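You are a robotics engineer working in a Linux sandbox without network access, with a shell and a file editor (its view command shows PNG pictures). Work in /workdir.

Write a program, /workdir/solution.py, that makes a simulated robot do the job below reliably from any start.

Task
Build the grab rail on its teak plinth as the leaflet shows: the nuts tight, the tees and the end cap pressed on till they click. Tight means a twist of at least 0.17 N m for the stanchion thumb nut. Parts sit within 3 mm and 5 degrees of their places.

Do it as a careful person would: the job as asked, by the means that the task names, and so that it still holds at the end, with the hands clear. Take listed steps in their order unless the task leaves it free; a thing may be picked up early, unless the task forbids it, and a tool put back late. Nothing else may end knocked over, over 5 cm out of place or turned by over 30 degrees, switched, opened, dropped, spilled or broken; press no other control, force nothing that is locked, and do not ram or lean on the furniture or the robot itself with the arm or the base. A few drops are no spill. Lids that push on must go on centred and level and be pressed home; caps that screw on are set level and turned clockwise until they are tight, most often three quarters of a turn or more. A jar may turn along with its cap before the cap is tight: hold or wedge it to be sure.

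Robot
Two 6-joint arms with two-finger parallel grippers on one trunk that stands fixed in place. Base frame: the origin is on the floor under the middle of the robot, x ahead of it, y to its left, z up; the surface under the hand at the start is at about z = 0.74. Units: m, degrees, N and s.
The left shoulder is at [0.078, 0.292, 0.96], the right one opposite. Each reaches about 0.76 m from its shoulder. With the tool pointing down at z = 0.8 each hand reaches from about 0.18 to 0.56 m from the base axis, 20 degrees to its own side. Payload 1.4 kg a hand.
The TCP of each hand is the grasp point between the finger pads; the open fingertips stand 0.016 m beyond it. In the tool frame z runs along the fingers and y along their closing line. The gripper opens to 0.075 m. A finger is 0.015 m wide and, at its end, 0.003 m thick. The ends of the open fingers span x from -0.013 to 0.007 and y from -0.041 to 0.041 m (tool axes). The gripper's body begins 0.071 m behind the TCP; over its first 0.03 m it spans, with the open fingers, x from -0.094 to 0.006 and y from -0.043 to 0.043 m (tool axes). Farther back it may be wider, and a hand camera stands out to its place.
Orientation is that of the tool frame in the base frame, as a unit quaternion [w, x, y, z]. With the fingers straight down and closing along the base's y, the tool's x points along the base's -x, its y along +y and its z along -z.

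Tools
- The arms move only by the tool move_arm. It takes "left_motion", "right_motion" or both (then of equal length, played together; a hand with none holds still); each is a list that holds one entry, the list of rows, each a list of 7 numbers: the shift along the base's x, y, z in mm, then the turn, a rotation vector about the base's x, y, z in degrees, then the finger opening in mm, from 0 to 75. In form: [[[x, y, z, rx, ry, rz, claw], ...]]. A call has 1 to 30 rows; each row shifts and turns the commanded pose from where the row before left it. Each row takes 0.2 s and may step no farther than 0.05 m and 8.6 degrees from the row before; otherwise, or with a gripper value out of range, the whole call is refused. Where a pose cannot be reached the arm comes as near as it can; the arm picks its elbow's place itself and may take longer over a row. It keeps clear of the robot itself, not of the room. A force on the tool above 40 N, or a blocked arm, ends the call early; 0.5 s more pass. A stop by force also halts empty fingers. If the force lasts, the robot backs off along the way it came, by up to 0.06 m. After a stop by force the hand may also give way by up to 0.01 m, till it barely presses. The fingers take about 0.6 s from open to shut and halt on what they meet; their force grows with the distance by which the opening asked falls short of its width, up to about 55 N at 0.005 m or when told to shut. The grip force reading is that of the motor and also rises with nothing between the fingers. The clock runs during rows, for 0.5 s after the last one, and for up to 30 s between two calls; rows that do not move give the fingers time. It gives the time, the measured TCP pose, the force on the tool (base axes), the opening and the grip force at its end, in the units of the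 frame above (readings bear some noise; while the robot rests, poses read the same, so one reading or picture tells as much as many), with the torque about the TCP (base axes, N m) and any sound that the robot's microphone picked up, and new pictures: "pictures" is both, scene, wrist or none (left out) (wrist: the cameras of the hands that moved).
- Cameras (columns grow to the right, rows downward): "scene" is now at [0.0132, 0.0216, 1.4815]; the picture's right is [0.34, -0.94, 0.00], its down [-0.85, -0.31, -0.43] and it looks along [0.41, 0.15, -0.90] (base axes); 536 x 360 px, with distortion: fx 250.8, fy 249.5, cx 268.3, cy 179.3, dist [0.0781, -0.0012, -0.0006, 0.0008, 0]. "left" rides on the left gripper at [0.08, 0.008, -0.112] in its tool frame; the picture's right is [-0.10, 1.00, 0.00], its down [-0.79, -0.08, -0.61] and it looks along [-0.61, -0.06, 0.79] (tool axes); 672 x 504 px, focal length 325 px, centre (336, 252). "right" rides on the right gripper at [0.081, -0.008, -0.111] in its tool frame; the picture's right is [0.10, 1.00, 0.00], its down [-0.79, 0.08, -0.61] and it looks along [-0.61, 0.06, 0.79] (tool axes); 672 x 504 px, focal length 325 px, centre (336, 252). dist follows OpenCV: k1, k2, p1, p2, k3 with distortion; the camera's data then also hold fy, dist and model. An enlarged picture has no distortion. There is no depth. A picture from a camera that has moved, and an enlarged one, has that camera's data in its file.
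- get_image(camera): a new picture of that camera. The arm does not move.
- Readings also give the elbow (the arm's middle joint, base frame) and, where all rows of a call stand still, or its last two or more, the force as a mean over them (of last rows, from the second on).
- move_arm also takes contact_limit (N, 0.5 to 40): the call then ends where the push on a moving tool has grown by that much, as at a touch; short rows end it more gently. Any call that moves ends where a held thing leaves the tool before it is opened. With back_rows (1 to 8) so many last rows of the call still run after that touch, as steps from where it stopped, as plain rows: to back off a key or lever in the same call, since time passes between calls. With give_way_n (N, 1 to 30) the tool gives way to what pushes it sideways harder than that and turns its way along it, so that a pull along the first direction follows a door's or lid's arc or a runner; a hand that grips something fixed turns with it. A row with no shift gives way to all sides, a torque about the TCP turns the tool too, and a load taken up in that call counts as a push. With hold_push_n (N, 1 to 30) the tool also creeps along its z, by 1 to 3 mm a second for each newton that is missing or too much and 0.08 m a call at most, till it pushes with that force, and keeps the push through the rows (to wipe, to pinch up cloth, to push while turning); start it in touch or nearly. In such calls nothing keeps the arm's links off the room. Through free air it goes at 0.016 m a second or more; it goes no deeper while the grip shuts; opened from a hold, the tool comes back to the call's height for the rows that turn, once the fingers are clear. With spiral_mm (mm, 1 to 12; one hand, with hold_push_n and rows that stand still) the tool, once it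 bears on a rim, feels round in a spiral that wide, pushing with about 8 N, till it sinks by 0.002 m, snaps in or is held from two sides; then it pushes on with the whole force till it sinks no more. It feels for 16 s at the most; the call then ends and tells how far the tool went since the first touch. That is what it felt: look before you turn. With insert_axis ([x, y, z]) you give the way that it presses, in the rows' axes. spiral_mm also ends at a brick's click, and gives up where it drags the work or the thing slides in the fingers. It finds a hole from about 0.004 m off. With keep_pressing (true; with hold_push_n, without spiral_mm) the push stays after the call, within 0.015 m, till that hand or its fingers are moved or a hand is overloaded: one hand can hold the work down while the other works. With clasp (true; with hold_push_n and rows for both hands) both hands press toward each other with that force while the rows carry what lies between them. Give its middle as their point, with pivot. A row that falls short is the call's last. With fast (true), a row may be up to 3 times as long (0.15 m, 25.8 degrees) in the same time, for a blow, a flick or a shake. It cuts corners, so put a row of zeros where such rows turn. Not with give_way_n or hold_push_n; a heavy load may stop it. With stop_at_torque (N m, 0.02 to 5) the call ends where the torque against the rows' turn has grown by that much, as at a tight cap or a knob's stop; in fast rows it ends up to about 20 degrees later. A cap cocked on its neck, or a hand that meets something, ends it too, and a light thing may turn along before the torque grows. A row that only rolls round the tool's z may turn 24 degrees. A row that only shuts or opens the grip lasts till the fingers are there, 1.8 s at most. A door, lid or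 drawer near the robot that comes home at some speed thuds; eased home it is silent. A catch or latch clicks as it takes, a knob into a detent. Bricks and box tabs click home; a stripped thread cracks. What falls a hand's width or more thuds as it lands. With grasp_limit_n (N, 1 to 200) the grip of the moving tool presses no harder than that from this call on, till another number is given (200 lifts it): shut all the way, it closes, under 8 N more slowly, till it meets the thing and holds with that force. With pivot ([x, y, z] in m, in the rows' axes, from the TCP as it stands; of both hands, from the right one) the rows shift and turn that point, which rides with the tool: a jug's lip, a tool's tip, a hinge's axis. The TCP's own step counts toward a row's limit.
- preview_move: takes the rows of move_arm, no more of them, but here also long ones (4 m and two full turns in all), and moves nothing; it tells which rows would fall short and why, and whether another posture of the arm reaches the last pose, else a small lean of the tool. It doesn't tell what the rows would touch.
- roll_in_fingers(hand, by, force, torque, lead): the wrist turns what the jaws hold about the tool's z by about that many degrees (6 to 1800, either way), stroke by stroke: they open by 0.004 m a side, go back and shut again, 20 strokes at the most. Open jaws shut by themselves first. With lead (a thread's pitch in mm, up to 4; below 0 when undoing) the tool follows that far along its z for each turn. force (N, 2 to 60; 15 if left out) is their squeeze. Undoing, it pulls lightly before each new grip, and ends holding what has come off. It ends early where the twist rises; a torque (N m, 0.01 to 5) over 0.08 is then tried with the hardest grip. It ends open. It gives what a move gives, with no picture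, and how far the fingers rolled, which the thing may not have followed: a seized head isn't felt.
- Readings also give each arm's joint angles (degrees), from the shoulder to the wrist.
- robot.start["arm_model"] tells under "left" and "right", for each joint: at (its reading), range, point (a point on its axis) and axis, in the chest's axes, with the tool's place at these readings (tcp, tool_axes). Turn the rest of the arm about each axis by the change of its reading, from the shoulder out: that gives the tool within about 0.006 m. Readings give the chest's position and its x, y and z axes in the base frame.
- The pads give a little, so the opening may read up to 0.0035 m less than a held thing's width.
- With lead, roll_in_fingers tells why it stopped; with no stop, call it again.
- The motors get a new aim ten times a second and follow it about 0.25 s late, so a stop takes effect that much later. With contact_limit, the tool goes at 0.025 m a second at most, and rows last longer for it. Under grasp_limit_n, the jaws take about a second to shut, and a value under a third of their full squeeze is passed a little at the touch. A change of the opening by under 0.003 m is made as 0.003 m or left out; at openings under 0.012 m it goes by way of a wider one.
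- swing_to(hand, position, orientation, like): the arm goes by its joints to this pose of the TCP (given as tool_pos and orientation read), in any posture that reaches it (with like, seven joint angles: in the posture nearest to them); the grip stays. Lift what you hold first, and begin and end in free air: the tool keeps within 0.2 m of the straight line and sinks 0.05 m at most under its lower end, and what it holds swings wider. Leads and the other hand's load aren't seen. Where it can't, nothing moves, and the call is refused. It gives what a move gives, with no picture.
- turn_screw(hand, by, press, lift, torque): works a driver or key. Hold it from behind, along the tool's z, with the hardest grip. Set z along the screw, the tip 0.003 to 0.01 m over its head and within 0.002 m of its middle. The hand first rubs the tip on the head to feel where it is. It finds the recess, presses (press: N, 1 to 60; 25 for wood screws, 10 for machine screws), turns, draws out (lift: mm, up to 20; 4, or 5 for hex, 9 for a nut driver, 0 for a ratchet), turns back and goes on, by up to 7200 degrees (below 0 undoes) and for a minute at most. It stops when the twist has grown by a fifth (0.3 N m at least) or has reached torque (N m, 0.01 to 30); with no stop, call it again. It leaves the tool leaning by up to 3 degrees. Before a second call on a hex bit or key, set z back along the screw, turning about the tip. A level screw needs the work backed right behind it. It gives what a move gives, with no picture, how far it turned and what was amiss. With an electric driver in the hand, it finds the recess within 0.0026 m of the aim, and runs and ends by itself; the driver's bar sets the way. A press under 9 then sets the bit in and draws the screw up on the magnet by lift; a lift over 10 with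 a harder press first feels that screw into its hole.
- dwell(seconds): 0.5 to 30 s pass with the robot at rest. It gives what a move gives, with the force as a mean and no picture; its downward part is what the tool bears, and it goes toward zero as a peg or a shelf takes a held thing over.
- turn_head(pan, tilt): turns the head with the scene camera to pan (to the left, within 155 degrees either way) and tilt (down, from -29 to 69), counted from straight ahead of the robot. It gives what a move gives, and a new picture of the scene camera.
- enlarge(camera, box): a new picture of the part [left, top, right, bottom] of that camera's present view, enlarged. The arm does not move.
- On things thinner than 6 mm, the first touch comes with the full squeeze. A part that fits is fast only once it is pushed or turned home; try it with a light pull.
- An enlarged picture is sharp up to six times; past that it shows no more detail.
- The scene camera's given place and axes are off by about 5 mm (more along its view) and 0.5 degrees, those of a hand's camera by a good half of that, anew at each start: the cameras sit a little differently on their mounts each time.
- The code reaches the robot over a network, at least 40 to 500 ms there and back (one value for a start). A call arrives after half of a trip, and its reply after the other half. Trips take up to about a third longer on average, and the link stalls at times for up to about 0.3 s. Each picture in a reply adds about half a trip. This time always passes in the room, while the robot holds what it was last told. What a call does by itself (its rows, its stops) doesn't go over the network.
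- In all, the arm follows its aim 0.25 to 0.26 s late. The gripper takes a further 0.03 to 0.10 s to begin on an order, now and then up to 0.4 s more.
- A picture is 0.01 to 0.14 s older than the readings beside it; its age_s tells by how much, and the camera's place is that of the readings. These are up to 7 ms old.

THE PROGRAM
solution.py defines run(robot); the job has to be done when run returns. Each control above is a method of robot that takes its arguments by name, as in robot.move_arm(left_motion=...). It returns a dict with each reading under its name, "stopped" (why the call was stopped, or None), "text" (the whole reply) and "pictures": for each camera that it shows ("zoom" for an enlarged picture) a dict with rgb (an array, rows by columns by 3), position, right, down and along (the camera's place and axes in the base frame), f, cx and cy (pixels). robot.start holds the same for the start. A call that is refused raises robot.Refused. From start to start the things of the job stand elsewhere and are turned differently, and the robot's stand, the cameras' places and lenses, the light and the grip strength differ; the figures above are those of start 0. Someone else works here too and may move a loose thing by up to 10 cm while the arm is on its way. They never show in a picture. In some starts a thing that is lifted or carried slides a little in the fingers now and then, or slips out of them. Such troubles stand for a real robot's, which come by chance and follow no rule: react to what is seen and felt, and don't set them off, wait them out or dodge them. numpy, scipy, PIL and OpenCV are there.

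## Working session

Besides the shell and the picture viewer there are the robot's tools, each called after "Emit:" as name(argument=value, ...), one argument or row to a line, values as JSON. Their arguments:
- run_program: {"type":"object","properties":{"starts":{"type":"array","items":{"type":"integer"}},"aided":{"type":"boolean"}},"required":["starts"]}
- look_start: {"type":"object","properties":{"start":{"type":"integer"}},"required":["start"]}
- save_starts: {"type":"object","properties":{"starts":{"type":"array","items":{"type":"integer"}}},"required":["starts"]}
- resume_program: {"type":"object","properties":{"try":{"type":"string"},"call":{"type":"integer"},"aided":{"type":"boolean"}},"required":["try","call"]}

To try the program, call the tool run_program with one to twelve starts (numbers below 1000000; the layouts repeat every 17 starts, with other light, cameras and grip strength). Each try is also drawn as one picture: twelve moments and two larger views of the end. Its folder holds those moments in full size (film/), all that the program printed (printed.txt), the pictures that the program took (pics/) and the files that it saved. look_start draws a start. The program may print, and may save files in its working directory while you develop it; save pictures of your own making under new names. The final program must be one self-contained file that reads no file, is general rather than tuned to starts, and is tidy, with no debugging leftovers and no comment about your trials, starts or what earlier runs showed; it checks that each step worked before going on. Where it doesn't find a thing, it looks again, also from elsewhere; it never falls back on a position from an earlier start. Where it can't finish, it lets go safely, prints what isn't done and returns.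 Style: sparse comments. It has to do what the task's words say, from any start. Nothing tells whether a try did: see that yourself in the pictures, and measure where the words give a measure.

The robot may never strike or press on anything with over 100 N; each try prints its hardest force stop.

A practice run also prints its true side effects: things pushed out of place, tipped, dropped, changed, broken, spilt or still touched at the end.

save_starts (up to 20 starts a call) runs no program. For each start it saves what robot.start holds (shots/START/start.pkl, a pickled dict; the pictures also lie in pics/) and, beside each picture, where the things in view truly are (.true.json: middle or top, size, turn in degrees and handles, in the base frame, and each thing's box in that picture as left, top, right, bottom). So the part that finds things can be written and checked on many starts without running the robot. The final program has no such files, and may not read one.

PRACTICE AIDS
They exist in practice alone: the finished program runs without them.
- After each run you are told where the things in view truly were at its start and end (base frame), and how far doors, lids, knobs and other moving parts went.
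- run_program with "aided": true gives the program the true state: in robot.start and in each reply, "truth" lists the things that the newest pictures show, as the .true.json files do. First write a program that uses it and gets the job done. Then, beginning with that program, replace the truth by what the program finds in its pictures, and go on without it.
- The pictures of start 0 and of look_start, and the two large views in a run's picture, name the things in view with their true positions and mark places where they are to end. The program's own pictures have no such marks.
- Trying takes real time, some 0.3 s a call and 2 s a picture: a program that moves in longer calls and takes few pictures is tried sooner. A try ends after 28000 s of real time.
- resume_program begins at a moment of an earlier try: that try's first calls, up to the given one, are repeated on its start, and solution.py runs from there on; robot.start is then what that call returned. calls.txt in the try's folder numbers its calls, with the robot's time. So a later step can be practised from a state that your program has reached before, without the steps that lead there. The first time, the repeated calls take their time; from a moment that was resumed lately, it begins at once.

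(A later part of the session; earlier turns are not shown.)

```bash
cd /workdir && cat src/e_world.py src/f_sight.py
```

```text
# ---------------------------------------------------------------- the things and the room

class Kind:
    """A sort of thing: the ways it can lie, and where fingers may pinch it.

    rests: (pose on a level top, period of its turn there). pinches: (point, axis, width, place between the fingers);
    the fingers close along that axis or, on a round thing, across it."""

    def __init__(self, name, shape, rests, pinches=(), round_=False, squeeze=200, bias=0.15, weight=0.0):
        self.name, self.shape, self.rests, self.pinches = name, shape, rests, pinches
        self.round, self.squeeze, self.bias, self.weight = round_, squeeze, bias, weight


def lying(height, axis, degrees):
    return shift(z=height * MM) @ turn(axis, degrees)


FLAT = np.eye(4)
KINDS = {kind.name: kind for kind in [
    Kind('plinth', PLINTH, [(FLAT, 180)]),
    Kind('rest', REST, [(FLAT, 180)]),
    Kind('leaflet', LEAFLET, [(FLAT, 180)]),
    Kind('pad', PAD, [(FLAT, 180)], [((x, 0, 4), EY, 42, (0, 13)) for x in (0, -14, 14, -28, 28)]),
    Kind('stanchion', STANCHION, [(FLAT, 180)], [((0, 0, 48), EZ, 22, (-2, 2))], True),
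    Kind('nut', NUT, [(FLAT, 0)], [((0, 0, h), EZ, 24.6, (0, z)) for h, z in ((9, 8.5), (9, 11.5), (11, 13))], True, bias=1.5),
    Kind('tee', TEE, [(lying(15, EY, 90), 360), (lying(35, EY, 0), 180)], [((0, 0, 0), EY, 40, (-3, 3)), ((0, 0, -10), EZ, 50, (-3, 3))]),
    Kind('cap', CAP, [(FLAT, 0)], [((0, 0, 9), EZ, 29, (-1, 10))], True, 40),
    Kind('grip', GRIP, [(lying(16, EY, 0), 180)], [((0, y, 0), EY, 32, (-2, 5)) for y in (-25, -12, -36, 0, 12, 25, 36)], True, 20),
    Kind('tube', TUBE, [(lying(12.5, EX, 0.7), 360)], [((0, y, 0), EY, 22, (-2, 7)) for y in (-112, -100, -124, -88, -136, -76, -64)], True, bias=0.5, weight=3.7),
]}


class Thing:
    """A thing on the table, in a hand (grip: its pose in the tool frame) or on the plinth (seat: its pose there)."""

    def __init__(self, name, T):
        self.name, self.kind, self.shape = name, KINDS[name], KINDS[name].shape
        self.pose, self.grip, self.seat, self.share = T, None, None, 0.0

    @property
    def middle(self):
        return apply(self.pose, self.shape.middle)


class Grasp:
    """A tool pose in a thing's frame; drawn back by over, the fingertips are clear of the thing."""

    def __init__(self, tool, width, cost, over=0.0):
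        self.tool, self.width, self.cost, self.over = tool, width, cost, over
        self.opening = min(75, width + 15)


def pointing(closing, pitch=0.0):
    """Tool orientation with the fingers closing along a level line; pitch leans the hand toward its camera's side."""
    return turn(EZ, heading(closing) - 90) @ turn(EY, 180 - pitch)


def grasps(kind, T):
    """The ways to pinch a thing that lies at T. The fingers close level, or rolled a little about a lying round thing."""
    floor, top = np.sort(apply(T, kind.shape.points)[:, 2])[[0, -1]]
    found = []
    for rank, (point, axis, width, (x, z)) in enumerate(kind.pinches):
        axis = T[:3, :3] @ axis
        if kind.round and abs(axis[2]) > 0.95:
            lines = [(rot(EZ * a * DEG) @ EY, 0) for a in range(0, 360, 10)]
        elif abs(axis[2]) > 0.3:
            lines = []
        elif kind.round:
            lines = [(side * np.cross(axis, EZ), roll) for side in SIDES for roll in range(-30, 31, 10)]
        else:
            lines = [(side * axis, 0) for side in SIDES]
        for (line, roll), pitch in itertools.product(lines, (*range(-40, 41, 5), 44, 47, 50, 52, 54, 55.5)):
            tool = shift(*apply(T, np.multiply(point, MM))) @ turn(axis, roll) @ pointing(line, pitch) @ shift(-x * MM, 0, -z * MM)
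            tool[2, 3] += max(0, floor + 1.0 * MM - apply(tool, FINGERTIPS)[:, 2].min())
            over = (top + 7 * MM - apply(tool, FINGERTIPS)[:, 2].min()) / -tool[2, 2]
            # With its camera behind it, a hand can push the tube farther.
            ahead = kind.name == 'tube' and tool[:3, 0] @ axis < 0
            found.append(Grasp(inv(T) @ tool, width, (pitch / 25) ** 2 + (roll / 15) ** 2 + kind.bias * rank + 8 * ahead, over))
    return found


def hand_parts(arm, claw):
    """The shapes of a hand and their poses in its tool frame."""
    return ([(shape, shift(y=side * claw / 2 * MM)) for shape, side in zip(FINGERS, SIDES)]
            + [(PALM, FLAT), (LENS, arm.mount)])


def link_points(points):
    """The middles of balls that cover an arm, whose forearm begins with a bracket that stands out from the elbow."""
    shoulder, elbow, knuckle = (points[..., k:k + 1, :] for k in (1, 2, 3))
    side = np.cross(elbow - shoulder, knuckle - elbow)
    side /= np.linalg.norm(side, axis=-1, keepdims=True)
    out = np.cross(knuckle - elbow, side)
    bend = elbow + 0.057 * (knuckle - elbow) + 0.231 * out
    return np.concatenate([(shoulder + elbow) / 2, elbow, bend + 0.04 * out + np.array([[-25 * MM], [25 * MM]]) * side,
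                           bend + (knuckle - bend) * np.linspace(0.2, 1, 5)[:, None], points[..., 4:6, :]], -2)


class World:
    def __init__(self, arms):
        self.arms, self.things, self.clutter = arms, [], []
        self.corner = np.array([0.22, 0.34])
        # How far from where the head sees things the hands find them.
        self.skew = np.zeros(3)

    def all(self, name):
        return [thing for thing in self.things if thing.name == name]

    def one(self, name):
        if not self.all(name):
            raise Missing(f'no {name} is to be seen')
        return self.all(name)[0]

    @property
    def plinth(self):
        return self.one('plinth')

    def mounted(self):
        return [thing for thing in self.things if thing.seat is not None]

    def settle(self):
        """Moves what is mounted with the plinth, and what is held with its hand."""
        for thing in self.mounted():
            thing.pose = self.plinth.pose @ thing.seat
        for arm in self.arms:
            if arm.load:
                arm.load.pose = arm.tool() @ arm.load.grip

    def obstacles(self, arm, skip=(), alone=False):
        """Shapes, poses and the room to leave round them."""
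        self.settle()
        found = [(ROBOT_PLATE, FLAT, 6 * MM), (ROBOT_MAST, FLAT, 6 * MM), (STAIR, shift(*self.corner, TABLE), 12 * MM)]
        found += [(thing.shape, thing.pose, 10 * MM if thing.name == 'leaflet' else 0.0)
                  for thing in self.things if thing is not arm.load and thing not in skip]
        found += [(shape, shift(*self.skew), 3 * MM) for shape in self.clutter]
        for other in self.arms:
            if other is not arm and not alone:
                found += self.arm_shapes(other, other.q, other.claw)
        return found

    def arm_shapes(self, arm, q, claw):
        tool, points = arm.true_chain(q)
        return ([(shape, tool @ T, 6 * MM) for shape, T in hand_parts(arm, claw)]
                + [(BALL, pose(point), 0.0) for point in link_points(points)])

    def clearance(self, arm, q, claw, obstacles, load=None, most=30 * MM):
        """For rows of joint angles, the least distance from the arm and its load (shape, grip) to anything; with no claw, fingers aside."""
        tool, points = arm.true_chain(np.atleast_2d(q))
        parts = (hand_parts(arm, 0)[2:] if claw is None else hand_parts(arm, claw)) + ([load] if load else [])
        skin = np.vstack([apply(T, shape.skin) for shape, T in parts])
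        links = link_points(points)
        P = np.concatenate([skin @ tool[:, :3, :3].transpose(0, 2, 1) + tool[:, None, :3, 3], links], 1)
        radius = np.concatenate([np.full(len(shape.skin), 3 * MM if shape in (PALM, LENS) else 0) for shape, _ in parts]
                                + [np.full(links.shape[1], 48 * MM)])
        least = np.minimum(P[..., 2] - TABLE - radius, most)
        low, high = P.min(1), P.max(1)
        for shape, T, room in obstacles:
            corners = apply(T, box(*zip(shape.low / MM, shape.high / MM)))
            a, b = corners.min(0) - room - most, corners.max(0) + room + most
            rows = np.flatnonzero(np.all((high > a - 48 * MM) & (low < b + 48 * MM), 1))
            row, column = np.nonzero(np.all((P[rows] + radius[:, None] > a) & (P[rows] - radius[:, None] < b), -1))
            if len(row):
                row = rows[row]
                near = apply(inv(T), P[row, column])
                distance = np.min([solid.distance(near) for solid in shape.solids], 0) - room - radius[column]
                least[row, column] = np.minimum(least[row, column], distance)
        # The robot keeps its hands off its own plate by the poses that it reads.
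        read, skin = arm.chain(np.atleast_2d(q))[0], np.vstack([apply(arm.mount, LENS.points), PALM.skin[::3]])
        plate = ROBOT_PLATE.solids[0].distance(skin @ read[:, :3, :3].transpose(0, 2, 1) + read[:, None, :3, 3])
        return np.minimum(least.min(1), plate.min(1) - 4 * MM)

    def route(self, arm, goal, margin=14 * MM):
        """Joint waypoints to the goal that keep clear of everything, as low as that allows."""
        start, obstacles = arm.middle(), self.obstacles(arm)
        load = (arm.load.shape, arm.load.grip) if arm.load else None
        claw = arm.width if arm.load else max(arm.claw, arm.width)
        ends = self.clearance(arm, [start, goal], claw, obstacles, load) - 1.5 * MM

        def raised(q, height):
            up = arm.solve(shift(z=height) @ arm.true_chain(q)[0])
            return np.clip(up if up[2] > 20 * DEG else q - np.eye(6)[1] * height / 0.6, arm.limits[0] + 4 * DEG, arm.limits[1] - 4 * DEG)

        def detours():
            yield []
            for height in np.array([25, 50, 75, 105, 140, 190]) * MM:
                level = max(arm.true_chain(q)[0][2, 3] for q in (start, goal))
                rise = [level + height - arm.true_chain(q)[0][2, 3] - 25 * MM for q in (start, goal)]
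                yield [raised(q, h) for q, h in zip((start, goal), rise) if h > 5 * MM]
            random = np.random.default_rng(0)
            for trial in range(600):
                up = [raised(q, random.uniform(0, 0.1)) if trial % 3 else q + random.normal(size=6) * 6 * DEG for q in (start, goal)]
                via = (up[0] + up[1]) / 2 + (np.array([0, -12, -5, 0, 0, 0]) + random.normal(size=6) * (8 + trial / 15)) * DEG
                vias = [via] if trial % 2 else [np.r_[via[:5], q[5]] for q in up]
                yield [q for q in (up[0], *vias, up[1]) if arm.room(q) > 2]

        for detour in detours():
            waypoints = [start, *detour, goal]
            if np.isnan(waypoints).any():
                continue
            path = np.vstack([start, arm.steps(waypoints, 14, 4)])
            run = np.r_[0, np.cumsum(np.linalg.norm(np.diff(arm.chain(path)[0][:, :3, 3], axis=0), axis=1))]
            need = np.minimum(margin, np.minimum(ends[0] + 0.2 * run, ends[1] + 0.2 * (run[-1] - run)))
            if all((self.clearance(arm, path[k::4], claw, obstacles, load) >= need[k::4]).all() for k in (2, 0, 1, 3) if len(path) > k):
                return waypoints[1:]
        if margin > 6 * MM:
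            return self.route(arm, goal, 5 * MM)
        raise Failed(f'no clear way for the {arm.name} arm')


# ---------------------------------------------------------------- seeing with the hands

def spread(shift_mm, height_mm, tilt_deg, turn_deg):
    return np.array([shift_mm * MM, shift_mm * MM, height_mm * MM, tilt_deg * DEG, tilt_deg * DEG, turn_deg * DEG])


def level_frame(T, shape):
    """A frame in a thing's middle with the base's axes."""
    return pose(apply(T, shape.middle))


def turned(T, shape, degrees):
    middle = level_frame(T, shape)
    return middle @ turn(EZ, degrees) @ inv(middle) @ T


def resting(kind, T):
    """The way of lying that is nearest to a pose, and the period of its turn."""
    return max(kind.rests, key=lambda rest: rest[0][2, :3] @ T[2, :3])


def settled(kind, T):
    """The pose into which a thing falls that is set down a little tipped."""
    rest = resting(kind, T)[0]
    R = rot(np.cross(T[:3, :3] @ rest[2, :3], EZ)) @ T[:3, :3]
    corner = min(kind.shape.points, key=lambda point: T[2, :3] @ point)
    return pose(apply(T, corner) - R @ corner, R) if T[2, :3] @ rest[2, :3] < 0.9999 else T


def fullest(fits):
    """The fit with the most edge points found and the fewest missed; the first where they are about equal."""
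    return max(fits, key=lambda fit: fit.count * (1.5 - 0.5 / max(fit.share, 0.1)) + (fit is fits[0]))


class Calibrator:
    """A Kalman filter over both arms' calibration and the plinth's place, fed with views of the plinth."""

    def __init__(self, arms):
        self.arms, self.views = arms, {arm: 0 for arm in arms}
        self.place = np.zeros(3)
        self.covariance = np.diag(np.r_[CALIBRATION_SPREAD, CALIBRATION_SPREAD, 0, 0, 0] ** 2)

    def forget_place(self, T, shift_mm, turn_deg):
        self.place = np.r_[T[:2, 3], heading(T[:3, 0]) * DEG]
        self.covariance[-3:], self.covariance[:, -3:] = 0, 0
        self.loosen(shift_mm, turn_deg)

    def loosen(self, shift_mm, turn_deg):
        self.covariance[-3:, -3:] += np.diag(np.array([shift_mm * MM, shift_mm * MM, turn_deg * DEG]) ** 2)

    def update(self, arm, fit, fingers=False):
        """Takes in a view of the plinth, or of the hand's own fingers; gives their most likely pose in that camera."""
        size = len(CALIBRATION)
        own = np.r_[np.arange(size) + size * self.arms.index(arm), -3, -2, -1]
        prior = np.r_[self.arms[0].calibration, self.arms[1].calibration, self.place]

        def error(x):
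            seen = inv(arm.camera_mount(x[:size])) if fingers else inv(arm.camera(x[:size])) @ pose((*x[-3:-1], TABLE), rot(EZ * x[-1]))
            E = inv(fit.seen) @ seen
            return np.r_[E[:3, 3], rotvec(E[:3, :3])]

        state = prior
        for _ in range(3 if self.views[arm] < 3 else 1):
            e = error(state[own])
            H = np.zeros((6, len(prior)))
            H[:, own] = np.array([(error(state[own] + d) - e) / 1e-5 for d in np.eye(len(own)) * 1e-5]).T
            joints = H[:, own[:6]]
            noise = fit.covariance + joints @ joints.T * (0.08 * DEG) ** 2 + np.diag(spread(0.4, 0.4, 0.12, 0.08) ** 2)
            surprise = -e - H @ (prior - state)
            if self.views[arm] >= 3 and surprise @ np.linalg.solve(H @ self.covariance @ H.T + noise, surprise) > 30:
                self.loosen(50, 20)
                noise = 4 * noise
            total = H @ self.covariance @ H.T + noise
            gain = np.linalg.solve(total, H @ self.covariance).T
            state = prior + gain @ surprise
        self.covariance = self.covariance - gain @ H @ self.covariance
        self.arms[0].calibration, self.arms[1].calibration, self.place = state[:size], state[size:-3], state[-3:]
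        self.views[arm] += not fingers
        return fit.seen @ twist(-fit.covariance @ np.linalg.solve(total, surprise))

    def plinth(self):
        return pose((*self.place[:2], TABLE), rot(EZ * self.place[2]))


class Sight:
    """Measures things in the hand cameras' pictures."""

    def __init__(self, body, world):
        self.body, self.world, self.calibrator = body, world, Calibrator(body.arms)

    def blockers(self, skip):
        self.world.settle()
        found = [(thing.shape, thing.pose, (-0.5 if thing.name in ('plinth', 'rest') or thing.seat is not None else 1.5) * MM)
                 for thing in self.world.things if thing not in skip]
        for arm in self.body.arms:
            found += [(shape, arm.tool() @ T, 2 * MM) for shape, T in hand_parts(arm, arm.width)[:3]]
        return found + [(ROBOT_PLATE, FLAT, 5 * MM)]

    def fingers(self, arm, view):
        """Learns how the camera sits on the hand."""
        parts = [(shape, shift(y=side * arm.width / 2 * MM)) for shape, side in zip(FINGER_LOOKS, SIDES)]
        fit = fullest([Fit(view, arm.tool(), parts, spread(7, 7, 1.2, 1.2), reaches) for reaches in ((2.5, 1.5, 1), (8, 5, 2.5, 1.5, 1))])
        if fit.share > 0.5:
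            self.calibrator.update(arm, fit, fingers=True)
            view.pose = arm.camera()
        note('   fingers', fit.share, arm.calibration[15:21] / UNITS)

    def plinth(self, arm, view, reach=25 * MM, learn=True):
        """Measures the plinth with all that is mounted on it, searching within reach if it is not where it was.

        Unless it is to learn from it, it only places the view by the plinth."""
        plinth, mounted = self.world.plinth, self.world.mounted()
        blockers, frame = self.blockers([plinth, *mounted]), self.calibrator.plinth()
        parts = [(PLINTH, FLAT)] + [(thing.shape, thing.seat) for thing in mounted]
        rough = self.calibrator.views.get(arm, 0) < 3
        spreads = spread(15, 10, 3, 4) if rough else spread(6, 2.5, 0.6, 2)
        fit = None if rough else Fit(view, frame, parts, spreads, (5, 3, 1.5, 1), blockers)
        if rough or fit.share < 0.62:
            frame = slide(view, assembled(parts), [frame @ turn(EZ, a) for a in np.arange(-5, 6, 2.5)], reach, blockers)[0][1]
            other = Fit(view, frame, parts, spreads, (25, 16, 10, 6, 4, 2.5, 1.5, 1) if rough else (8, 4, 2.5, 1.5, 1), blockers)
            fit = other if rough or other.share > fit.share else fit
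        if fit.share < (0.42 if fit.count > 120 else 0.5) or fit.count < 30:
            return False
        if not learn:
            view.pose = plinth.pose @ inv(fit.seen)
            return True
        seen = self.calibrator.update(arm, fit)
        view.pose = arm.camera()
        plinth.pose = view.pose @ seen
        self.world.settle()
        return True

    def locate(self, view, thing, shapes, poses, reach, spreads):
        """Searches for a thing in its looks within reach of these poses; gives its pose, or None."""
        blockers, fits = self.blockers([thing]), []
        for shape in shapes:
            for _, T in slide(view, shape, poses, reach, blockers)[:2] + [(0, thing.pose)]:
                frame = level_frame(T, shape)
                fit = Fit(view, frame, [(shape, inv(frame) @ T)], spreads, (3, 2, 1.2, 0.8, 0.4), blockers)
                fits.append((fit.share, fit.count, fit.pose @ inv(frame) @ T))
        share, count, T = max(fits, key=lambda item: item[0])
        return T if share > 0.4 and count > 12 else None

    def loose(self, view, thing, reach, turn_deg):
        """Measures a thing that lies about where it is thought to."""
        period, step = resting(thing.kind, thing.pose)[1], min(10, 2.5 * MM / thing.shape.radius / DEG)
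        count = int(min(turn_deg, period / 2) / step)
        poses = [turned(thing.pose, thing.shape, step * k) for k in range(-count, count + 1)]
        shapes = dict(nut=(NUT, PALE_NUT), tube=TUBE_LOOKS).get(thing.name, [thing.shape])
        T = self.locate(view, thing, shapes, poses, reach, spread(4, 1.5, 0.4, 6 if period else 1e-3))
        if T is not None:
            # The tube's ends hardly show from so near.
            thing.pose = T @ shift(y=(inv(T) @ thing.pose)[1, 3] * (thing.name == 'tube'))
        return T is not None

    def seated(self, view, thing, offsets=((0, 0, 0),)):
        """Measures a mounted thing, trying these offsets (mm) from its seat; gives its pose on the plinth, or None."""
        shape, blockers, plinth = thing.shape, self.blockers([thing]), self.world.plinth.pose
        fits = []
        for offset in offsets:
            T = plinth @ shift(*np.multiply(offset, MM)) @ thing.seat
            frame = level_frame(T, shape)
            fit = Fit(view, frame, [(shape, inv(frame) @ T)], spread(0.8, 2, 1, 1e-3 if thing.name == 'nut' else 3), (2.5, 1.5, 0.8, 0.4), blockers)
            fits.append((fit.share, fit.count, inv(plinth) @ fit.pose @ inv(frame) @ T))
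        share, count, T = max(fits, key=lambda item: item[0])
        return T if share > 0.5 and count > 8 else None

    def held(self, arm, view):
        """Measures how a thing sits in the fingers, where it may have slid or turned. The tube only shows that from the side."""
        thing, tool = arm.load, arm.tool()
        if thing.name == 'tube':
            return True
        frame, blockers = tool @ shift(z=6 * MM), self.blockers([thing])
        part = [(thing.shape, inv(frame) @ tool @ thing.grip)]
        small = thing.shape.radius < 30 * MM
        spreads = np.array([3 * MM, 1.5 * MM, 1.5 * MM, 0.7 * DEG, (1 if small else 2.5) * DEG, (0.5 if small else 2) * DEG])
        fit = Fit(view, frame, part, spreads, (3, 1.5, 0.8, 0.4), blockers)
        if (kept := fit.share) < thing.share - 0.06:
            slips = [shift(x * MM, 0, z * MM) @ turn(EY, tip) for x, z, tip in itertools.product((-5, 0, 5), (0, 5, 10), (0, -9, 9))]
            for slip in slips[::3] if small else slips:
                other = Fit(view, frame @ slip, part, spreads * (1, 1, 2, 1, 2, 2), (6, 4, 2.5, 1.5, 0.8, 0.4), blockers)
                fit = other if other.share > max(fit.share + 0.03, kept + 0.1) and other.count > 0.7 * fit.count else fit
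                if fit.share > thing.share:
                    break
        if fit.share < 0.5 or fit.count < 8:
            return False
        thing.grip, thing.share = inv(tool) @ fit.pose @ part[0][1], fit.share
        self.world.settle()
        return True

    def watched(self, arm, view):
        """Measures the tip of the tube in one hand against the left tee, in an enlarged picture of the other.

        From above it tells how far to the side the tip is; from the side, how high and how far on."""
        tube, tee = arm.load, max(self.world.all('tee'), key=lambda tee: tee.pose[1, 3])
        fit = Fit(view, tee.pose, [(TEE, FLAT)], spread(0.7, 0.7, 0.3, 1.5), (3, 1.5, 0.8, 0.4), self.blockers([tee]))
        if fit.share > 0.5:
            view.pose = shift(*gap(fit.pose, tee.pose)[:3]) @ view.pose
        frame, blockers = pose(apply(tube.pose, (0, -240 * MM, 0)), self.world.plinth.pose[:3, :3]), self.blockers([tube])
        seat, eye = inv(frame) @ tube.pose, apply(inv(frame), view.pose[:3, 3])

        def best(shape, starts, spreads):
            return fullest([Fit(view, start, [(shape, seat)], np.maximum(spreads, 0.01) * UNITS, (3, 1.5, 0.8, 0.4), blockers) for start in starts])

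        if abs(eye[0]) < 0.5 * eye[2]:
            fit = best(TUBE, [frame @ shift(x * MM) for x in (0, -3, 3, -6, 6, -9, 9)], (3, 0, 1, 0, 0, 0.4))
        else:
            fit = best(TUBE, [frame], (0, 0, 3, 2, 0, 0))
            if fit.share < 0.62:
                tips = [shift(y=130 * MM) @ turn(EX, tip) @ shift(y=-130 * MM) for tip in np.arange(-12, 12.1, 1.5)]
                fit = best(TUBE, [frame @ tip for tip in tips], (0, 0, 3, 2, 0, 0))
            tip = best(TUBE_TIP, [fit.pose @ seat @ shift(y=y * MM) @ inv(seat) for y in sorted(range(-24, 25, 4), key=abs)], (0, 3, 1, 0, 0, 0))
            fit = best(TUBE, [tip.pose if tip.share > 0.4 else fit.pose], (0, 2, 2, 1, 0, 0))
        if fit.share < 0.42 or fit.count < 15:
            return False
        tube.grip = inv(arm.tool()) @ fit.pose @ seat
        self.world.settle()
        return True

    def in_tees(self, view, tube):
        """Measures where the head of the tube lies that is in the tees."""
        T = self.locate(view, tube, [TUBE_HEAD], [turned(tube.pose, TUBE_HEAD, yaw) for yaw in (0, -3, 3)], 22 * MM, spread(4, 2.5, 0.4, 1))
        if T is not None:
            tube.pose, tube.seat = T, inv(self.world.plinth.pose) @ T
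        return T is not None

    def grip_offset(self, view):
        """How far (mm) the leather's middle lies from that between the tees; None if its two ends do not show."""
        rail, along = inv(view.pose) @ self.world.plinth.pose @ shift(z=RAIL_HEIGHT * MM), np.arange(-92, 92.1, 0.25)
        toward = inv(rail)[:3, 3] * (1, 0, 1)
        lines = np.array([rot(EY * a * DEG) @ toward * 16 / norm(toward) + np.outer(along, EY) for a in range(-20, 21, 5)])
        red, green, _ = view.sample(view.project(apply(rail, lines * MM))).mean(0).T + 8
        warmth = np.log(red / green)
        leather, steel = np.median(warmth[np.abs(along) < 70]), np.median(warmth[np.abs(along) > 83])
        bare = along[(warmth < (leather + steel) / 2) & (np.abs(along) > 66)]
        ends = np.array([bare[bare < 0].max(initial=-99), bare[bare > 0].min(initial=99)])
        note('grip ends', ends, '%.2f %.2f' % (leather, steel))
        return ends.mean() if leather > steel + 0.1 and abs(ends[1] - ends[0] - 152) < 4 else None
```

```bash
cd /workdir && cat src/f_survey.py src/b_shapes.py
```

```text
# ---------------------------------------------------------------- seeing with the head

AREA = np.array([[0.14, -0.53], [0.92, 0.55]])
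TILES = [box(x, y, (TABLE / MM,)) for x in ((130, 450), (440, 930)) for y in ((-540, -170), (-190, 200), (180, 560))]
# For each sort: how many there are, its colour, the width of its stoutest part (mm) and the least area that shows (mm2).
LOOKS = {'pad': (2, 'dark', 33, 1500), 'stanchion': (2, 'grey', 23, 1800), 'tube': (1, 'grey', 13, 2600), 'grip': (1, 'warm', 23, 2000),
         'nut': (4, 'gold', 11, 150), 'tee': (2, 'grey', 13, 600), 'cap': (1, 'dark', 17, 400)}


def disc(size):
    return cv2.getStructuringElement(cv2.MORPH_ELLIPSE, (size, size))


def blobs(mask, close, open_, least):
    """The patches of a mask as lists of pixels, largest first."""
    mask = cv2.morphologyEx(mask.astype(np.uint8), cv2.MORPH_CLOSE, disc(close))
    _, labels, stats, _ = cv2.connectedComponentsWithStats(cv2.morphologyEx(mask, cv2.MORPH_OPEN, disc(open_)))
    return [np.nonzero(labels == k) for k in 1 + np.argsort(-stats[1:, 4]) if stats[k, 4] >= least]


def scene_views(robot, pan, regions):
    """The scene camera's whole picture, and enlarged ones that show these sets of points."""
    whole, views = View(robot.turn_head(pan=pan, tilt=58)['pictures']['scene']), []
    for points in regions:
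        uv = np.clip(whole.project(apply(inv(whole.pose), points)), 0, whole.size)
        views.append(View(robot.enlarge(camera='scene', box=[*map(int, uv.min(0)), *map(math.ceil, uv.max(0))])['pictures']['zoom']))
    return whole, views


class Survey:
    """Finds the table, the things on it and what else is in the way, in pictures of the scene camera."""

    def __init__(self, whole, views, world):
        for view in views:
            uv = np.stack(np.meshgrid(np.arange(0, view.size[0], 8), np.arange(0, view.size[1], 8)), -1)
            view.rgb *= np.median((whole.sample((uv - view.centre) / view.f * whole.f + whole.centre) + 3) / (view.sample(uv) + 3), (0, 1))
        self.true_up(views)
        self.top = top = overhead(views, *AREA, TABLE + 10 * MM)
        self.eye, self.things = top.pose[:3, 3], []
        self.hidden = [(ROBOT_PLATE, FLAT, 3 * MM)] + [(shape, T, 5 * MM) for arm in world.arms for shape, T, _ in world.arm_shapes(arm, arm.q, arm.claw)]
        self.hidden += [(arm.load.shape, arm.load.pose, 5 * MM) for arm in world.arms if arm.load]
        self.open = top.valid.copy()
        for shape, T, _ in self.hidden:
            self.open &= ~self.cover(shape, T, 4 if shape is ROBOT_PLATE else 8)
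        self.sort_colours()
        self.corner = self.find_corner()
        x, y = np.moveaxis(top.places[..., :2] - self.corner, -1, 0)
        self.open &= (x > -12 * MM) & (y < 12 * MM) & (x < 0.69)
        self.find_plinth(world.mounted())
        self.find_leaflet()
        self.find_parts('tube')
        self.find_parts('grip')
        self.find_rest()
        for name in ('pad', 'stanchion', 'nut', 'tee', 'cap'):
            self.find_parts(name)
        self.open &= (x > 12 * MM) & (y < -12 * MM)
        self.clutter = [self.prism(patch) for patch in blobs(self.open & ~self.colour['table'], 9, 13, 500) if self.has_edges(patch)]

    @staticmethod
    def true_up(views):
        """Turns the camera so that the dark plate of the robot itself shows where it is."""
        front, half, height = ROBOT_PLATE.high
        top = overhead(views, (front - 0.025, -half - 0.025), (front + 0.02, half + 0.025), height)
        grey = np.log(cv2.GaussianBlur(top.rgb, (0, 0), 1).mean(-1) + 20)
        ahead = np.median([np.diff(np.median(band, 0))[5:].argmax() + 5.5 - 25 for band in np.array_split(grey[130:-130], 9)])
        sides = [np.diff(np.median(strip[:45, 3:12], 1)).argmin() + 0.5 - 25 for strip in (grey, grey[::-1])]
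        eye, edge = top.pose[:3, 3], np.array([front, 0, height])
        seen = edge + np.array([ahead, (sides[1] - sides[0]) / 2 if abs(sum(sides)) < 12 else 0, 0]) * MM - eye
        for view in views:
            view.pose[:3, :3] = rot(np.cross(seen, edge - eye) / norm(seen) ** 2) @ view.pose[:3, :3]

    def cover(self, shape, T, grow=3):
        """The pixels that a shape covers, grown by so many."""
        mask = np.zeros(self.top.valid.shape, np.uint8)
        for solid in shape.solids:
            uv = self.top.project(apply(inv(self.top.pose) @ T, solid.points))
            hull = cv2.convexHull(np.clip(uv, -5000, 5000).round().astype(np.int32))
            cv2.fillConvexPoly(mask, hull, 1)
            cv2.polylines(mask, [hull], True, 1, 2 * grow + 1)
        return mask > 0

    def sort_colours(self):
        """Colours are judged against that of the green table top."""
        red, green, blue = np.moveaxis(np.log(cv2.GaussianBlur(self.top.rgb, (0, 0), 1.2) + 8), -1, 0)
        tint = np.stack([red - green, blue - green, green])
        pallor = (tint[0] + np.maximum(tint[1], np.median(tint[1]) - 0.15))
        low, high = np.percentile(pallor[self.open], (6, 22))
        u, v, w = tint - np.median(tint[:, self.open & (pallor > low) & (pallor < high)], 1)[:, None, None]
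        grey = (u + v > 0.11) & (u > 0.03) & (u < 0.27) & (v > -0.02) & (v < 0.24)
        gold = (v < -0.2 - 0.6 * u) & (u > 0.05)
        gold |= (cv2.dilate(cv2.erode(np.uint8(gold), disc(3)), disc(41)) > 0) & (u > 0.05) & (u < 0.25) & (v < 0.12) & (w > 0.1)
        self.colour = dict(table=np.hypot(u, v) < 0.075, grey=grey, dark=grey & (w < -0.5), white=grey & (w > -0.1), gold=gold,
                           warm=(u > 0.35) & ~gold, wood=(u > 0.23) & ~gold)

    def find_corner(self):
        """The table's near left corner; where the robot hides the near edge, the far one tells."""
        table = cv2.erode(np.uint8(self.colour['table'] & self.open), disc(5))
        if table.sum() < 50000:
            raise Missing('the table is not to be seen')
        near, far = self.on_level((0, np.flatnonzero(table.sum(0) > 120)[[0, -1]]), TABLE)[:, 0] + (3 * MM, 2 * MM)
        left = self.on_level((np.flatnonzero(table.sum(1) > 120)[:1], 0), TABLE)[0, 1] + 2 * MM
        return np.array([near if near > 0.205 or far > 0.9 else far - 0.715, left])

    def on_level(self, pixels, height):
        rays = self.top.places[pixels] - self.eye
        return self.eye + rays * (height - self.eye[2]) / rays[:, 2:]

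    def match(self, shape, poses, reach):
        """The best of these poses of a shape, slid and fitted to the picture, with the share of its outline that shows."""
        blockers = self.hidden + [(thing.shape, thing.pose, -0.5 * MM) for thing in self.things]
        fits = []
        for _, T in slide(self.top, shape, poses, reach, blockers)[:3]:
            frame = level_frame(T, shape)
            fit = Fit(self.top, frame, [(shape, inv(frame) @ T)], spread(4, 4, 0.01, 6), (5, 3, 2, 1.5), blockers)
            ray = fit.pose[:3, 3] - self.eye
            fits.append((fit.share, shift(*ray * (frame - fit.pose)[2, 3] / ray[2]) @ fit.pose @ inv(frame) @ T))
        return max(fits, key=lambda item: item[0])

    def shoulder(self, T):
        """How much the tube's look changes along it where the shoulder of its head would be."""
        uv = self.top.project(apply(inv(self.top.pose) @ T, box(np.arange(-14, 15), (-5, -3.5, 3.5, 5), (0,))))
        return np.abs(np.einsum('ijk,j', np.log(self.top.sample(uv.reshape(-1, 4, 2)) + 8), (-1, -1, 1, 1))).mean()

    def keep(self, name, T):
        if name == 'tube' and T[2, 3] < TABLE + 0.06:
            note('   part', 'head', [self.shoulder(X) for X in (T, turned(T, TUBE, 180))])
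            T = max(T, turned(T, TUBE, 180), key=lambda T: self.shoulder(T) * (1 + 0.15 * T[1, 1]))
        self.things.append(Thing(name, T))
        self.open &= ~self.cover(KINDS[name].shape, T, 7 if name == 'leaflet' else 3)

    def find_plinth(self, mounted):
        patches = blobs(self.colour['warm'] & self.open, 7, 45, 4000)
        for patch in sorted(patches, key=lambda patch: patch[1].mean())[:2]:
            middle = self.on_level(patch, TABLE + PLINTH_TOP * MM).mean(0)
            share, T = self.match(assembled([(PLINTH, FLAT)] + [(thing.shape, thing.seat) for thing in mounted]),
                                  [pose((*middle[:2], TABLE)) @ turn(EZ, a) for a in range(-40, 41, 2)], 55 * MM)
            note('   part', 'plinth', [share])
            if share > 0.3:
                self.keep('plinth', T)
                for thing in mounted:
                    self.keep(thing.name, T @ thing.seat)
                    self.things[-1].seat = thing.seat
                # Things may also lie on the plinth.
                free = self.cover(Shape([Solid(box((-68, 68), (-136, 136), (22, 23)))]), T, 0) & (~self.colour['wood'] | self.colour['gold'])
                for shape, seat in [(Shape(PLINTH.solids[1:]), FLAT), (ROBOT_PLATE, inv(T))] + [(thing.shape, thing.seat) for thing in mounted]:
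                    free &= ~self.cover(shape, T @ seat, 4)
                self.open |= free
                return
        raise Missing('the plinth is not to be seen')

    def find_leaflet(self):
        for patch in blobs(self.colour['white'] & self.open, 25, 31, 20000)[:1]:
            P = self.on_level(patch, TABLE)
            corner = P[np.argmin(P[:, 0] - 0.6 * P[:, 1])]
            share, T = self.match(LEAFLET, [pose(corner) @ turn(EZ, a) @ shift(0.096, -0.21) for a in np.arange(-21, 22, 1.5)], 30 * MM)
            if share > 0.4:
                self.keep('leaflet', T)

    def find_rest(self):
        wood = self.colour['wood'] & self.open
        for thing in self.things:
            if thing.name in ('tube', 'grip') and thing.pose[2, 3] > TABLE + 20 * MM and thing.seat is None:
                wood |= self.cover(thing.shape, thing.pose)
        for patch in blobs(wood, 21, 45, 5000)[:1]:
            share, T = self.match(REST, [pose(self.on_level(patch, TABLE).mean(0)) @ turn(EZ, a) for a in range(-40, 41, 2)], 35 * MM)
            if share > 0.35:
                self.keep('rest', T)

    def support(self, name, patch):
        """The height of what a thing lies on: the plinth, the wooden rest or the table."""
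        x, y, _ = np.abs(apply(inv(self.things[0].pose), self.on_level(patch, TABLE + 30 * MM).mean(0)))
        if x < 72 * MM and y < 140 * MM:
            return TABLE + PLINTH_TOP * MM
        beside = np.zeros(self.open.shape, np.uint8)
        beside[patch] = 1
        beside = (cv2.dilate(beside, disc(25)) > beside) & self.open
        if name in ('tube', 'grip') and self.colour['wood'][beside].mean() > 0.2:
            return TABLE + (11.5 if name == 'tube' else 13) * MM
        return TABLE

    def find_parts(self, name):
        kind, (count, colour, width, least) = KINDS[name], LOOKS[name]
        for _ in range(2):
            found = []
            if sum(thing.name == name for thing in self.things) < count:
                for patch in blobs(self.colour[colour] & self.open, 9 if colour == 'grey' else 5, width, least)[:10]:
                    found += self.try_patch(kind, patch)
            if found: note('   part', name, sorted(round(f[0], 2) for f in found)[::-1])
            found = [T for score, T in sorted(found, key=lambda item: -item[0]) if score > 0.25]
            for T in found:
                same = [thing for thing in self.things if thing.name == name]
                if len(same) < count and all(norm(thing.middle - apply(T, kind.shape.middle)) > 22 * MM for thing in same):
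                    self.keep(name, T)
            if not found:
                break

    def try_patch(self, kind, patch):
        """Scores and poses of a thing that may account for a patch, one for each way it can lie."""
        shape, P = kind.shape, self.on_level(patch, TABLE + 15 * MM)
        extent = np.linalg.norm(P - P.mean(0), axis=1).max()
        if not 0.4 * shape.radius < extent < 2.5 * shape.radius + 40 * MM or P[:, 1].mean() < self.corner[1] - 0.9:
            return []
        floor, step, found = self.support(kind.name, patch), min(12, 4 * MM / shape.radius / DEG), []
        mask, lengthwise = self.colour[LOOKS[kind.name][1]] & self.open, np.linalg.svd(P - P.mean(0), full_matrices=False)[2][0]
        for rest, period in kind.rests:
            middle = apply(rest, shape.middle)
            place = self.on_level(patch, floor + middle[2]).mean(0) - middle[2] * EZ
            poses = [pose(place) @ turn(EZ, a) @ shift(*-middle[:2]) @ rest for a in np.arange(0, period + 1e-6, step)]
            poses = [T for T in poses if kind.name != 'tube' or abs(T[:3, 1] @ lengthwise) > 0.98]
            reach = min(60 * MM, 8 * MM + max(0.35 * shape.radius, extent - 0.6 * shape.radius))
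            share, T = self.match(PALE_NUT if shape is NUT else shape, poses, reach)
            inside = self.cover(shape, T, 0) & ~self.cover(ROBOT_PLATE, FLAT)
            filled = (mask[inside].sum() + (~self.colour['table'] & self.open)[inside].sum()) / (2 * inside.sum() + 1)
            found.append((share * filled * (1 - mask[self.cover(shape, T, 7) & ~self.cover(shape, T, 2)].mean()) ** 2, T))
        return found

    def has_edges(self, patch):
        """Glare on the table has none."""
        mask = np.zeros(self.open.shape, np.uint8)
        mask[patch] = 1
        border = (mask > cv2.erode(mask, disc(3))) & (cv2.erode(np.uint8(self.open), disc(13)) > 0)
        slope = np.hypot(*np.gradient(np.log(cv2.GaussianBlur(self.top.rgb, (0, 0), 1.2) + 8), axis=(0, 1))).max(-1)
        return not border.any() or np.median(cv2.dilate(np.float32(slope * self.open), disc(11))[border]) > 0.035

    def prism(self, patch):
        """An unknown thing as an obstacle; one that is large and white is taken for a tall card."""
        P = self.on_level(patch, TABLE + 15 * MM)[:, :2]
        hull = cv2.convexHull(P.astype(np.float32))[:, 0]
        tall = self.colour['white'][patch].sum() > 5000 and P[:, 0].max() > self.corner[0] + 0.45
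        return Shape([Solid([(*point, TABLE + z) for point in cv2.approxPolyDP(hull, 2 * MM, True)[:, 0] for z in (0, 0.27 if tall else 0.04)])])


# ---------------------------------------------------------------- shapes (sizes in mm)

class Solid:
    """A convex body; look names the look of its outline, or is None if it only hides things."""

    def __init__(self, points, look=None):
        hull = ConvexHull(points)
        self.points, self.look = hull.points[hull.vertices], look
        self.planes = np.unique(hull.equations.round(5), axis=0)
        self.faces = hull.points[hull.simplices]

    def hides(self, eye, P, margin):
        a = self.planes[:, :3] @ eye + self.planes[:, 3] - margin
        b = (P - eye) @ self.planes[:, :3].T
        t = -a / np.where(np.abs(b) < 1e-12, 1e-12, b)
        return np.maximum(np.where(b < 0, t, 0).max(1), 0) < np.minimum(np.where(b >= 0, t, 1).min(1), 1)

    def distance(self, P):
        return (P @ self.planes[:, :3].T + self.planes[:, 3]).max(-1)

    def skin(self, spacing):
        points = [self.points]
        for face in self.faces:
            n = math.ceil(np.linalg.norm(face - np.roll(face, 1, 0), axis=1).max() / (0.6 * spacing))
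            points.append(np.array([(i, j, n - i - j) for i in range(n + 1) for j in range(n + 1 - i)]) @ face / n)
        points = np.vstack(points)
        return points[np.unique(np.round(points / spacing), axis=0, return_index=True)[1]]


class Shape:
    """Convex solids, and rims: circles that show as edges from the side their normal points to."""

    def __init__(self, solids, rims=(), spacing=6 * MM):
        self.solids, self.rims, self.spacing = list(solids), list(rims), spacing
        self.points = np.vstack([solid.points for solid in self.solids])
        self.low, self.high = self.points.min(0), self.points.max(0)
        self.middle, self.radius = (self.low + self.high) / 2, norm(self.high - self.low) / 2

    def skin(self):
        return np.vstack([solid.skin(self.spacing) for solid in self.solids])


def assembled(parts):
    return Shape([Solid(apply(T, solid.points), solid.look) for shape, T in parts for solid in shape.solids],
                 [(apply(T, points), T[:3, :3] @ normal, look) for shape, T in parts for points, normal, look in shape.rims])


def circle(radius, z, x=0.0, y=0.0, n=32):
    a = np.arange(n) * 2 * math.pi / n
    return np.c_[x + radius * np.cos(a), y + radius * np.sin(a), np.full(n, z)] * MM


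def lathe(profile, x=0.0, y=0.0, n=32):
    return np.vstack([circle(radius, z, x, y, n) for radius, z in profile])


def along_y(points):
    return points[:, [1, 2, 0]]


def box(x, y, z):
    return np.array(list(itertools.product(x, y, z))) * MM


def rounded_box(x, y, z, radius):
    ball = np.array([v for v in itertools.product((-2, -1, 0, 1, 2), repeat=3) if max(map(abs, v)) == 2], float)
    ball *= radius * MM / np.linalg.norm(ball, axis=1)[:, None]
    inner = box(*[(a + radius, b - radius) for a, b in (x, y, z)])
    return (inner[:, None] + ball).reshape(-1, 3)


def finger(side):
    """Slices of a finger: tool z, back edge, thickness."""
    slices = [(16.5, -5, 3), (0, -22, 7), (-22, -43, 13), (-38, -62, 19), (-52, -95, 24), (-68, -95, 24)]
    return Shape([Solid(np.vstack([box((back, 7), (0, side * thick), (z,)) for z, back, thick in pair]))
                  for pair in (slices[:3], slices[2:4], slices[3:])], spacing=5 * MM)


SIDES = (1, -1)
FINGERS = [finger(side) for side in SIDES]
FINGERTIPS = box((-5, 7), (0,), (15.8,))
FINGER_EDGE = np.array([(7.2, 12.4, -25), (7.1, 7.1, -12), (6.9, 2.4, 15.3), (5.8, 0, 15.8), (-5.9, -0.3, 14.4), (-32.5, 0.6, -17)]) * MM
FINGER_LOOKS = [Shape([Solid(box((0, 5), (0, side * 2), (0, 10)))], [(FINGER_EDGE * (1, side, 1), -EZ, 'dark')]) for side in SIDES]
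PALM = Shape([Solid(box((-95, 7), (-43, 43), (-90, -60))), Solid(box((-90, -68), (-16, 16), (-107, -88))),
              Solid(lathe([(30, -150), (30, -88)], -43, 0, 12))], spacing=12 * MM)
LENS = Shape([Solid(box((-12, 12), (-12, 12), (-16, 10))), Solid(box((-4, 4), (-4, 4), (-8, 0)) + np.repeat(
    [[0, 0, 0], [0.009, 0.075, 0.055]], 4, axis=0))], spacing=8 * MM)
BALL = Shape([Solid(rounded_box((-55, 55), (-55, 55), (-55, 55), 55))])

PLINTH_TOP, STUD_TOP, PAD_TOP, PLATE_TOP, POST_TOP, RAIL_HEIGHT = 23, 46, 31, 34.5, 97, 112.2
PLINTH = Shape([Solid(rounded_box((-72, 72), (-140, 140), (5, PLINTH_TOP), 3.4), 'warm')]
               + [Solid(lathe([(3.1, PLINTH_TOP), (3.1, 44.6), (1.8, STUD_TOP)], 50 * a, 100 * b, 12), 'stud')
                  for a in SIDES for b in SIDES])
PAD = Shape([Solid(box((-66, 66), (-21, 21), (0, 8)), 'dark')], [(circle(3.75, 8, 50 * a), EZ, 'any') for a in SIDES])
STANCHION = Shape([Solid(box((-64, 64), (-19, 19), (0, 3.5)), 'any'), Solid(lathe([(11, 8.5), (11, 64), (9, 66)]), 'any'),
                   Solid(lathe([(16, 3.5), (12, 8.5)]))],
                  [(circle(3.75, 3.5, 50 * a), EZ, 'any') for a in SIDES] + [(circle(9, 66), EZ, 'any'), (circle(16, 3.5), EZ, 'any')])
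# Glare or distance can wash the nut's colour out.
NUT, PALE_NUT = (Shape([Solid(lathe([(11.95, 4), (12.45, 4.5), (12.45, 13.5), (11.95, 14)]), look), Solid(lathe([(7, 0), (7, 4)]))],
                       [(circle(hole, 14), EZ, 'any')]) for look, hole in (('gold', 3.6), ('any', 3.2)))
TEE = Shape([Solid(along_y(lathe([(14.5, -20.5), (15, -20), (15, 20), (14.5, 20.5)])), 'any'), Solid(lathe([(14.6, -35), (14.6, -14)]), 'any')],
            [(along_y(circle(r, y * a)), a * EY, 'any') for r, y in ((11.8, 18.8), (14.5, 20.5)) for a in SIDES]
            + [(circle(11.5, -33.5), -EZ, 'any'), (circle(14.6, -35), -EZ, 'any')])
DOME = [(14.5, 0), (14.5, 15.2), (12.1, 21), (5, 25.3)]
CAP = Shape([Solid(lathe(DOME), 'dark')])
GRIP = Shape([Solid(along_y(lathe([(16, -76), (16, 76)])), 'any')], [(along_y(circle(12.5, 74.5 * a)), a * EY, 'any') for a in SIDES])
# The tube's flanks mirror the table, so that it may look thinner than it is.
TUBE_LOOKS = [Shape([Solid(along_y(lathe(part)), 'any') for part in (
    [(8.4, -260), (r - 0.8, -258.6), (r, -256.5), (r, -250)], [(r, -250), (r, -190)], [(r, -190), (r, -100)], [(r, -100), (r, 0)], DOME)],
    [(along_y(circle(14.5, 0)), -EY, 'any'), (along_y(circle(8.4, -260)), -EY, 'any')]) for r in (11, 10, 9)]
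TUBE = TUBE_LOOKS[0]
TUBE_TIP = Shape([TUBE.solids[0], Solid(TUBE.solids[1].points)], TUBE.rims[1:])
TUBE_HEAD = Shape([TUBE.solids[-1], Solid(along_y(lathe([(11, -40), (11, 0)])), 'any'), Solid(along_y(lathe([(11.3, -55), (11.3, -39)])))], TUBE.rims[:1])
REST = Shape([Solid(box((-52, 52), (-100, 100), (0, 6)), 'any')]
             + [Solid(box((x - half, x + half), (55 * a - 6, 55 * a + 6), (6, top)))
                for a in SIDES for x, half, top in ((-29, 20, 26), (29, 25, 31))])
LEAFLET = Shape([Solid(np.vstack([box((-96, 96), (-210, 210), (0,)), box((0,), (-210, 210), (265,))]), 'any')])

ROBOT_PLATE = Shape([Solid(box((-70, 155.5), (-408, 408), (870, 893)), 'any')])
ROBOT_MAST = Shape([Solid(box((-100, 20), (-45, 45), (893, 1550)))])
# The stair's handrail and its post, from the table's near left corner.
STAIR = Shape([Solid(box((-25, 35), (25, 85), (-740, 340))),
               Solid(np.vstack([box((x,), (25, 85), (285 + 0.77 * x, 375 + 0.77 * x)) for x in (-25, 800)]))])
```

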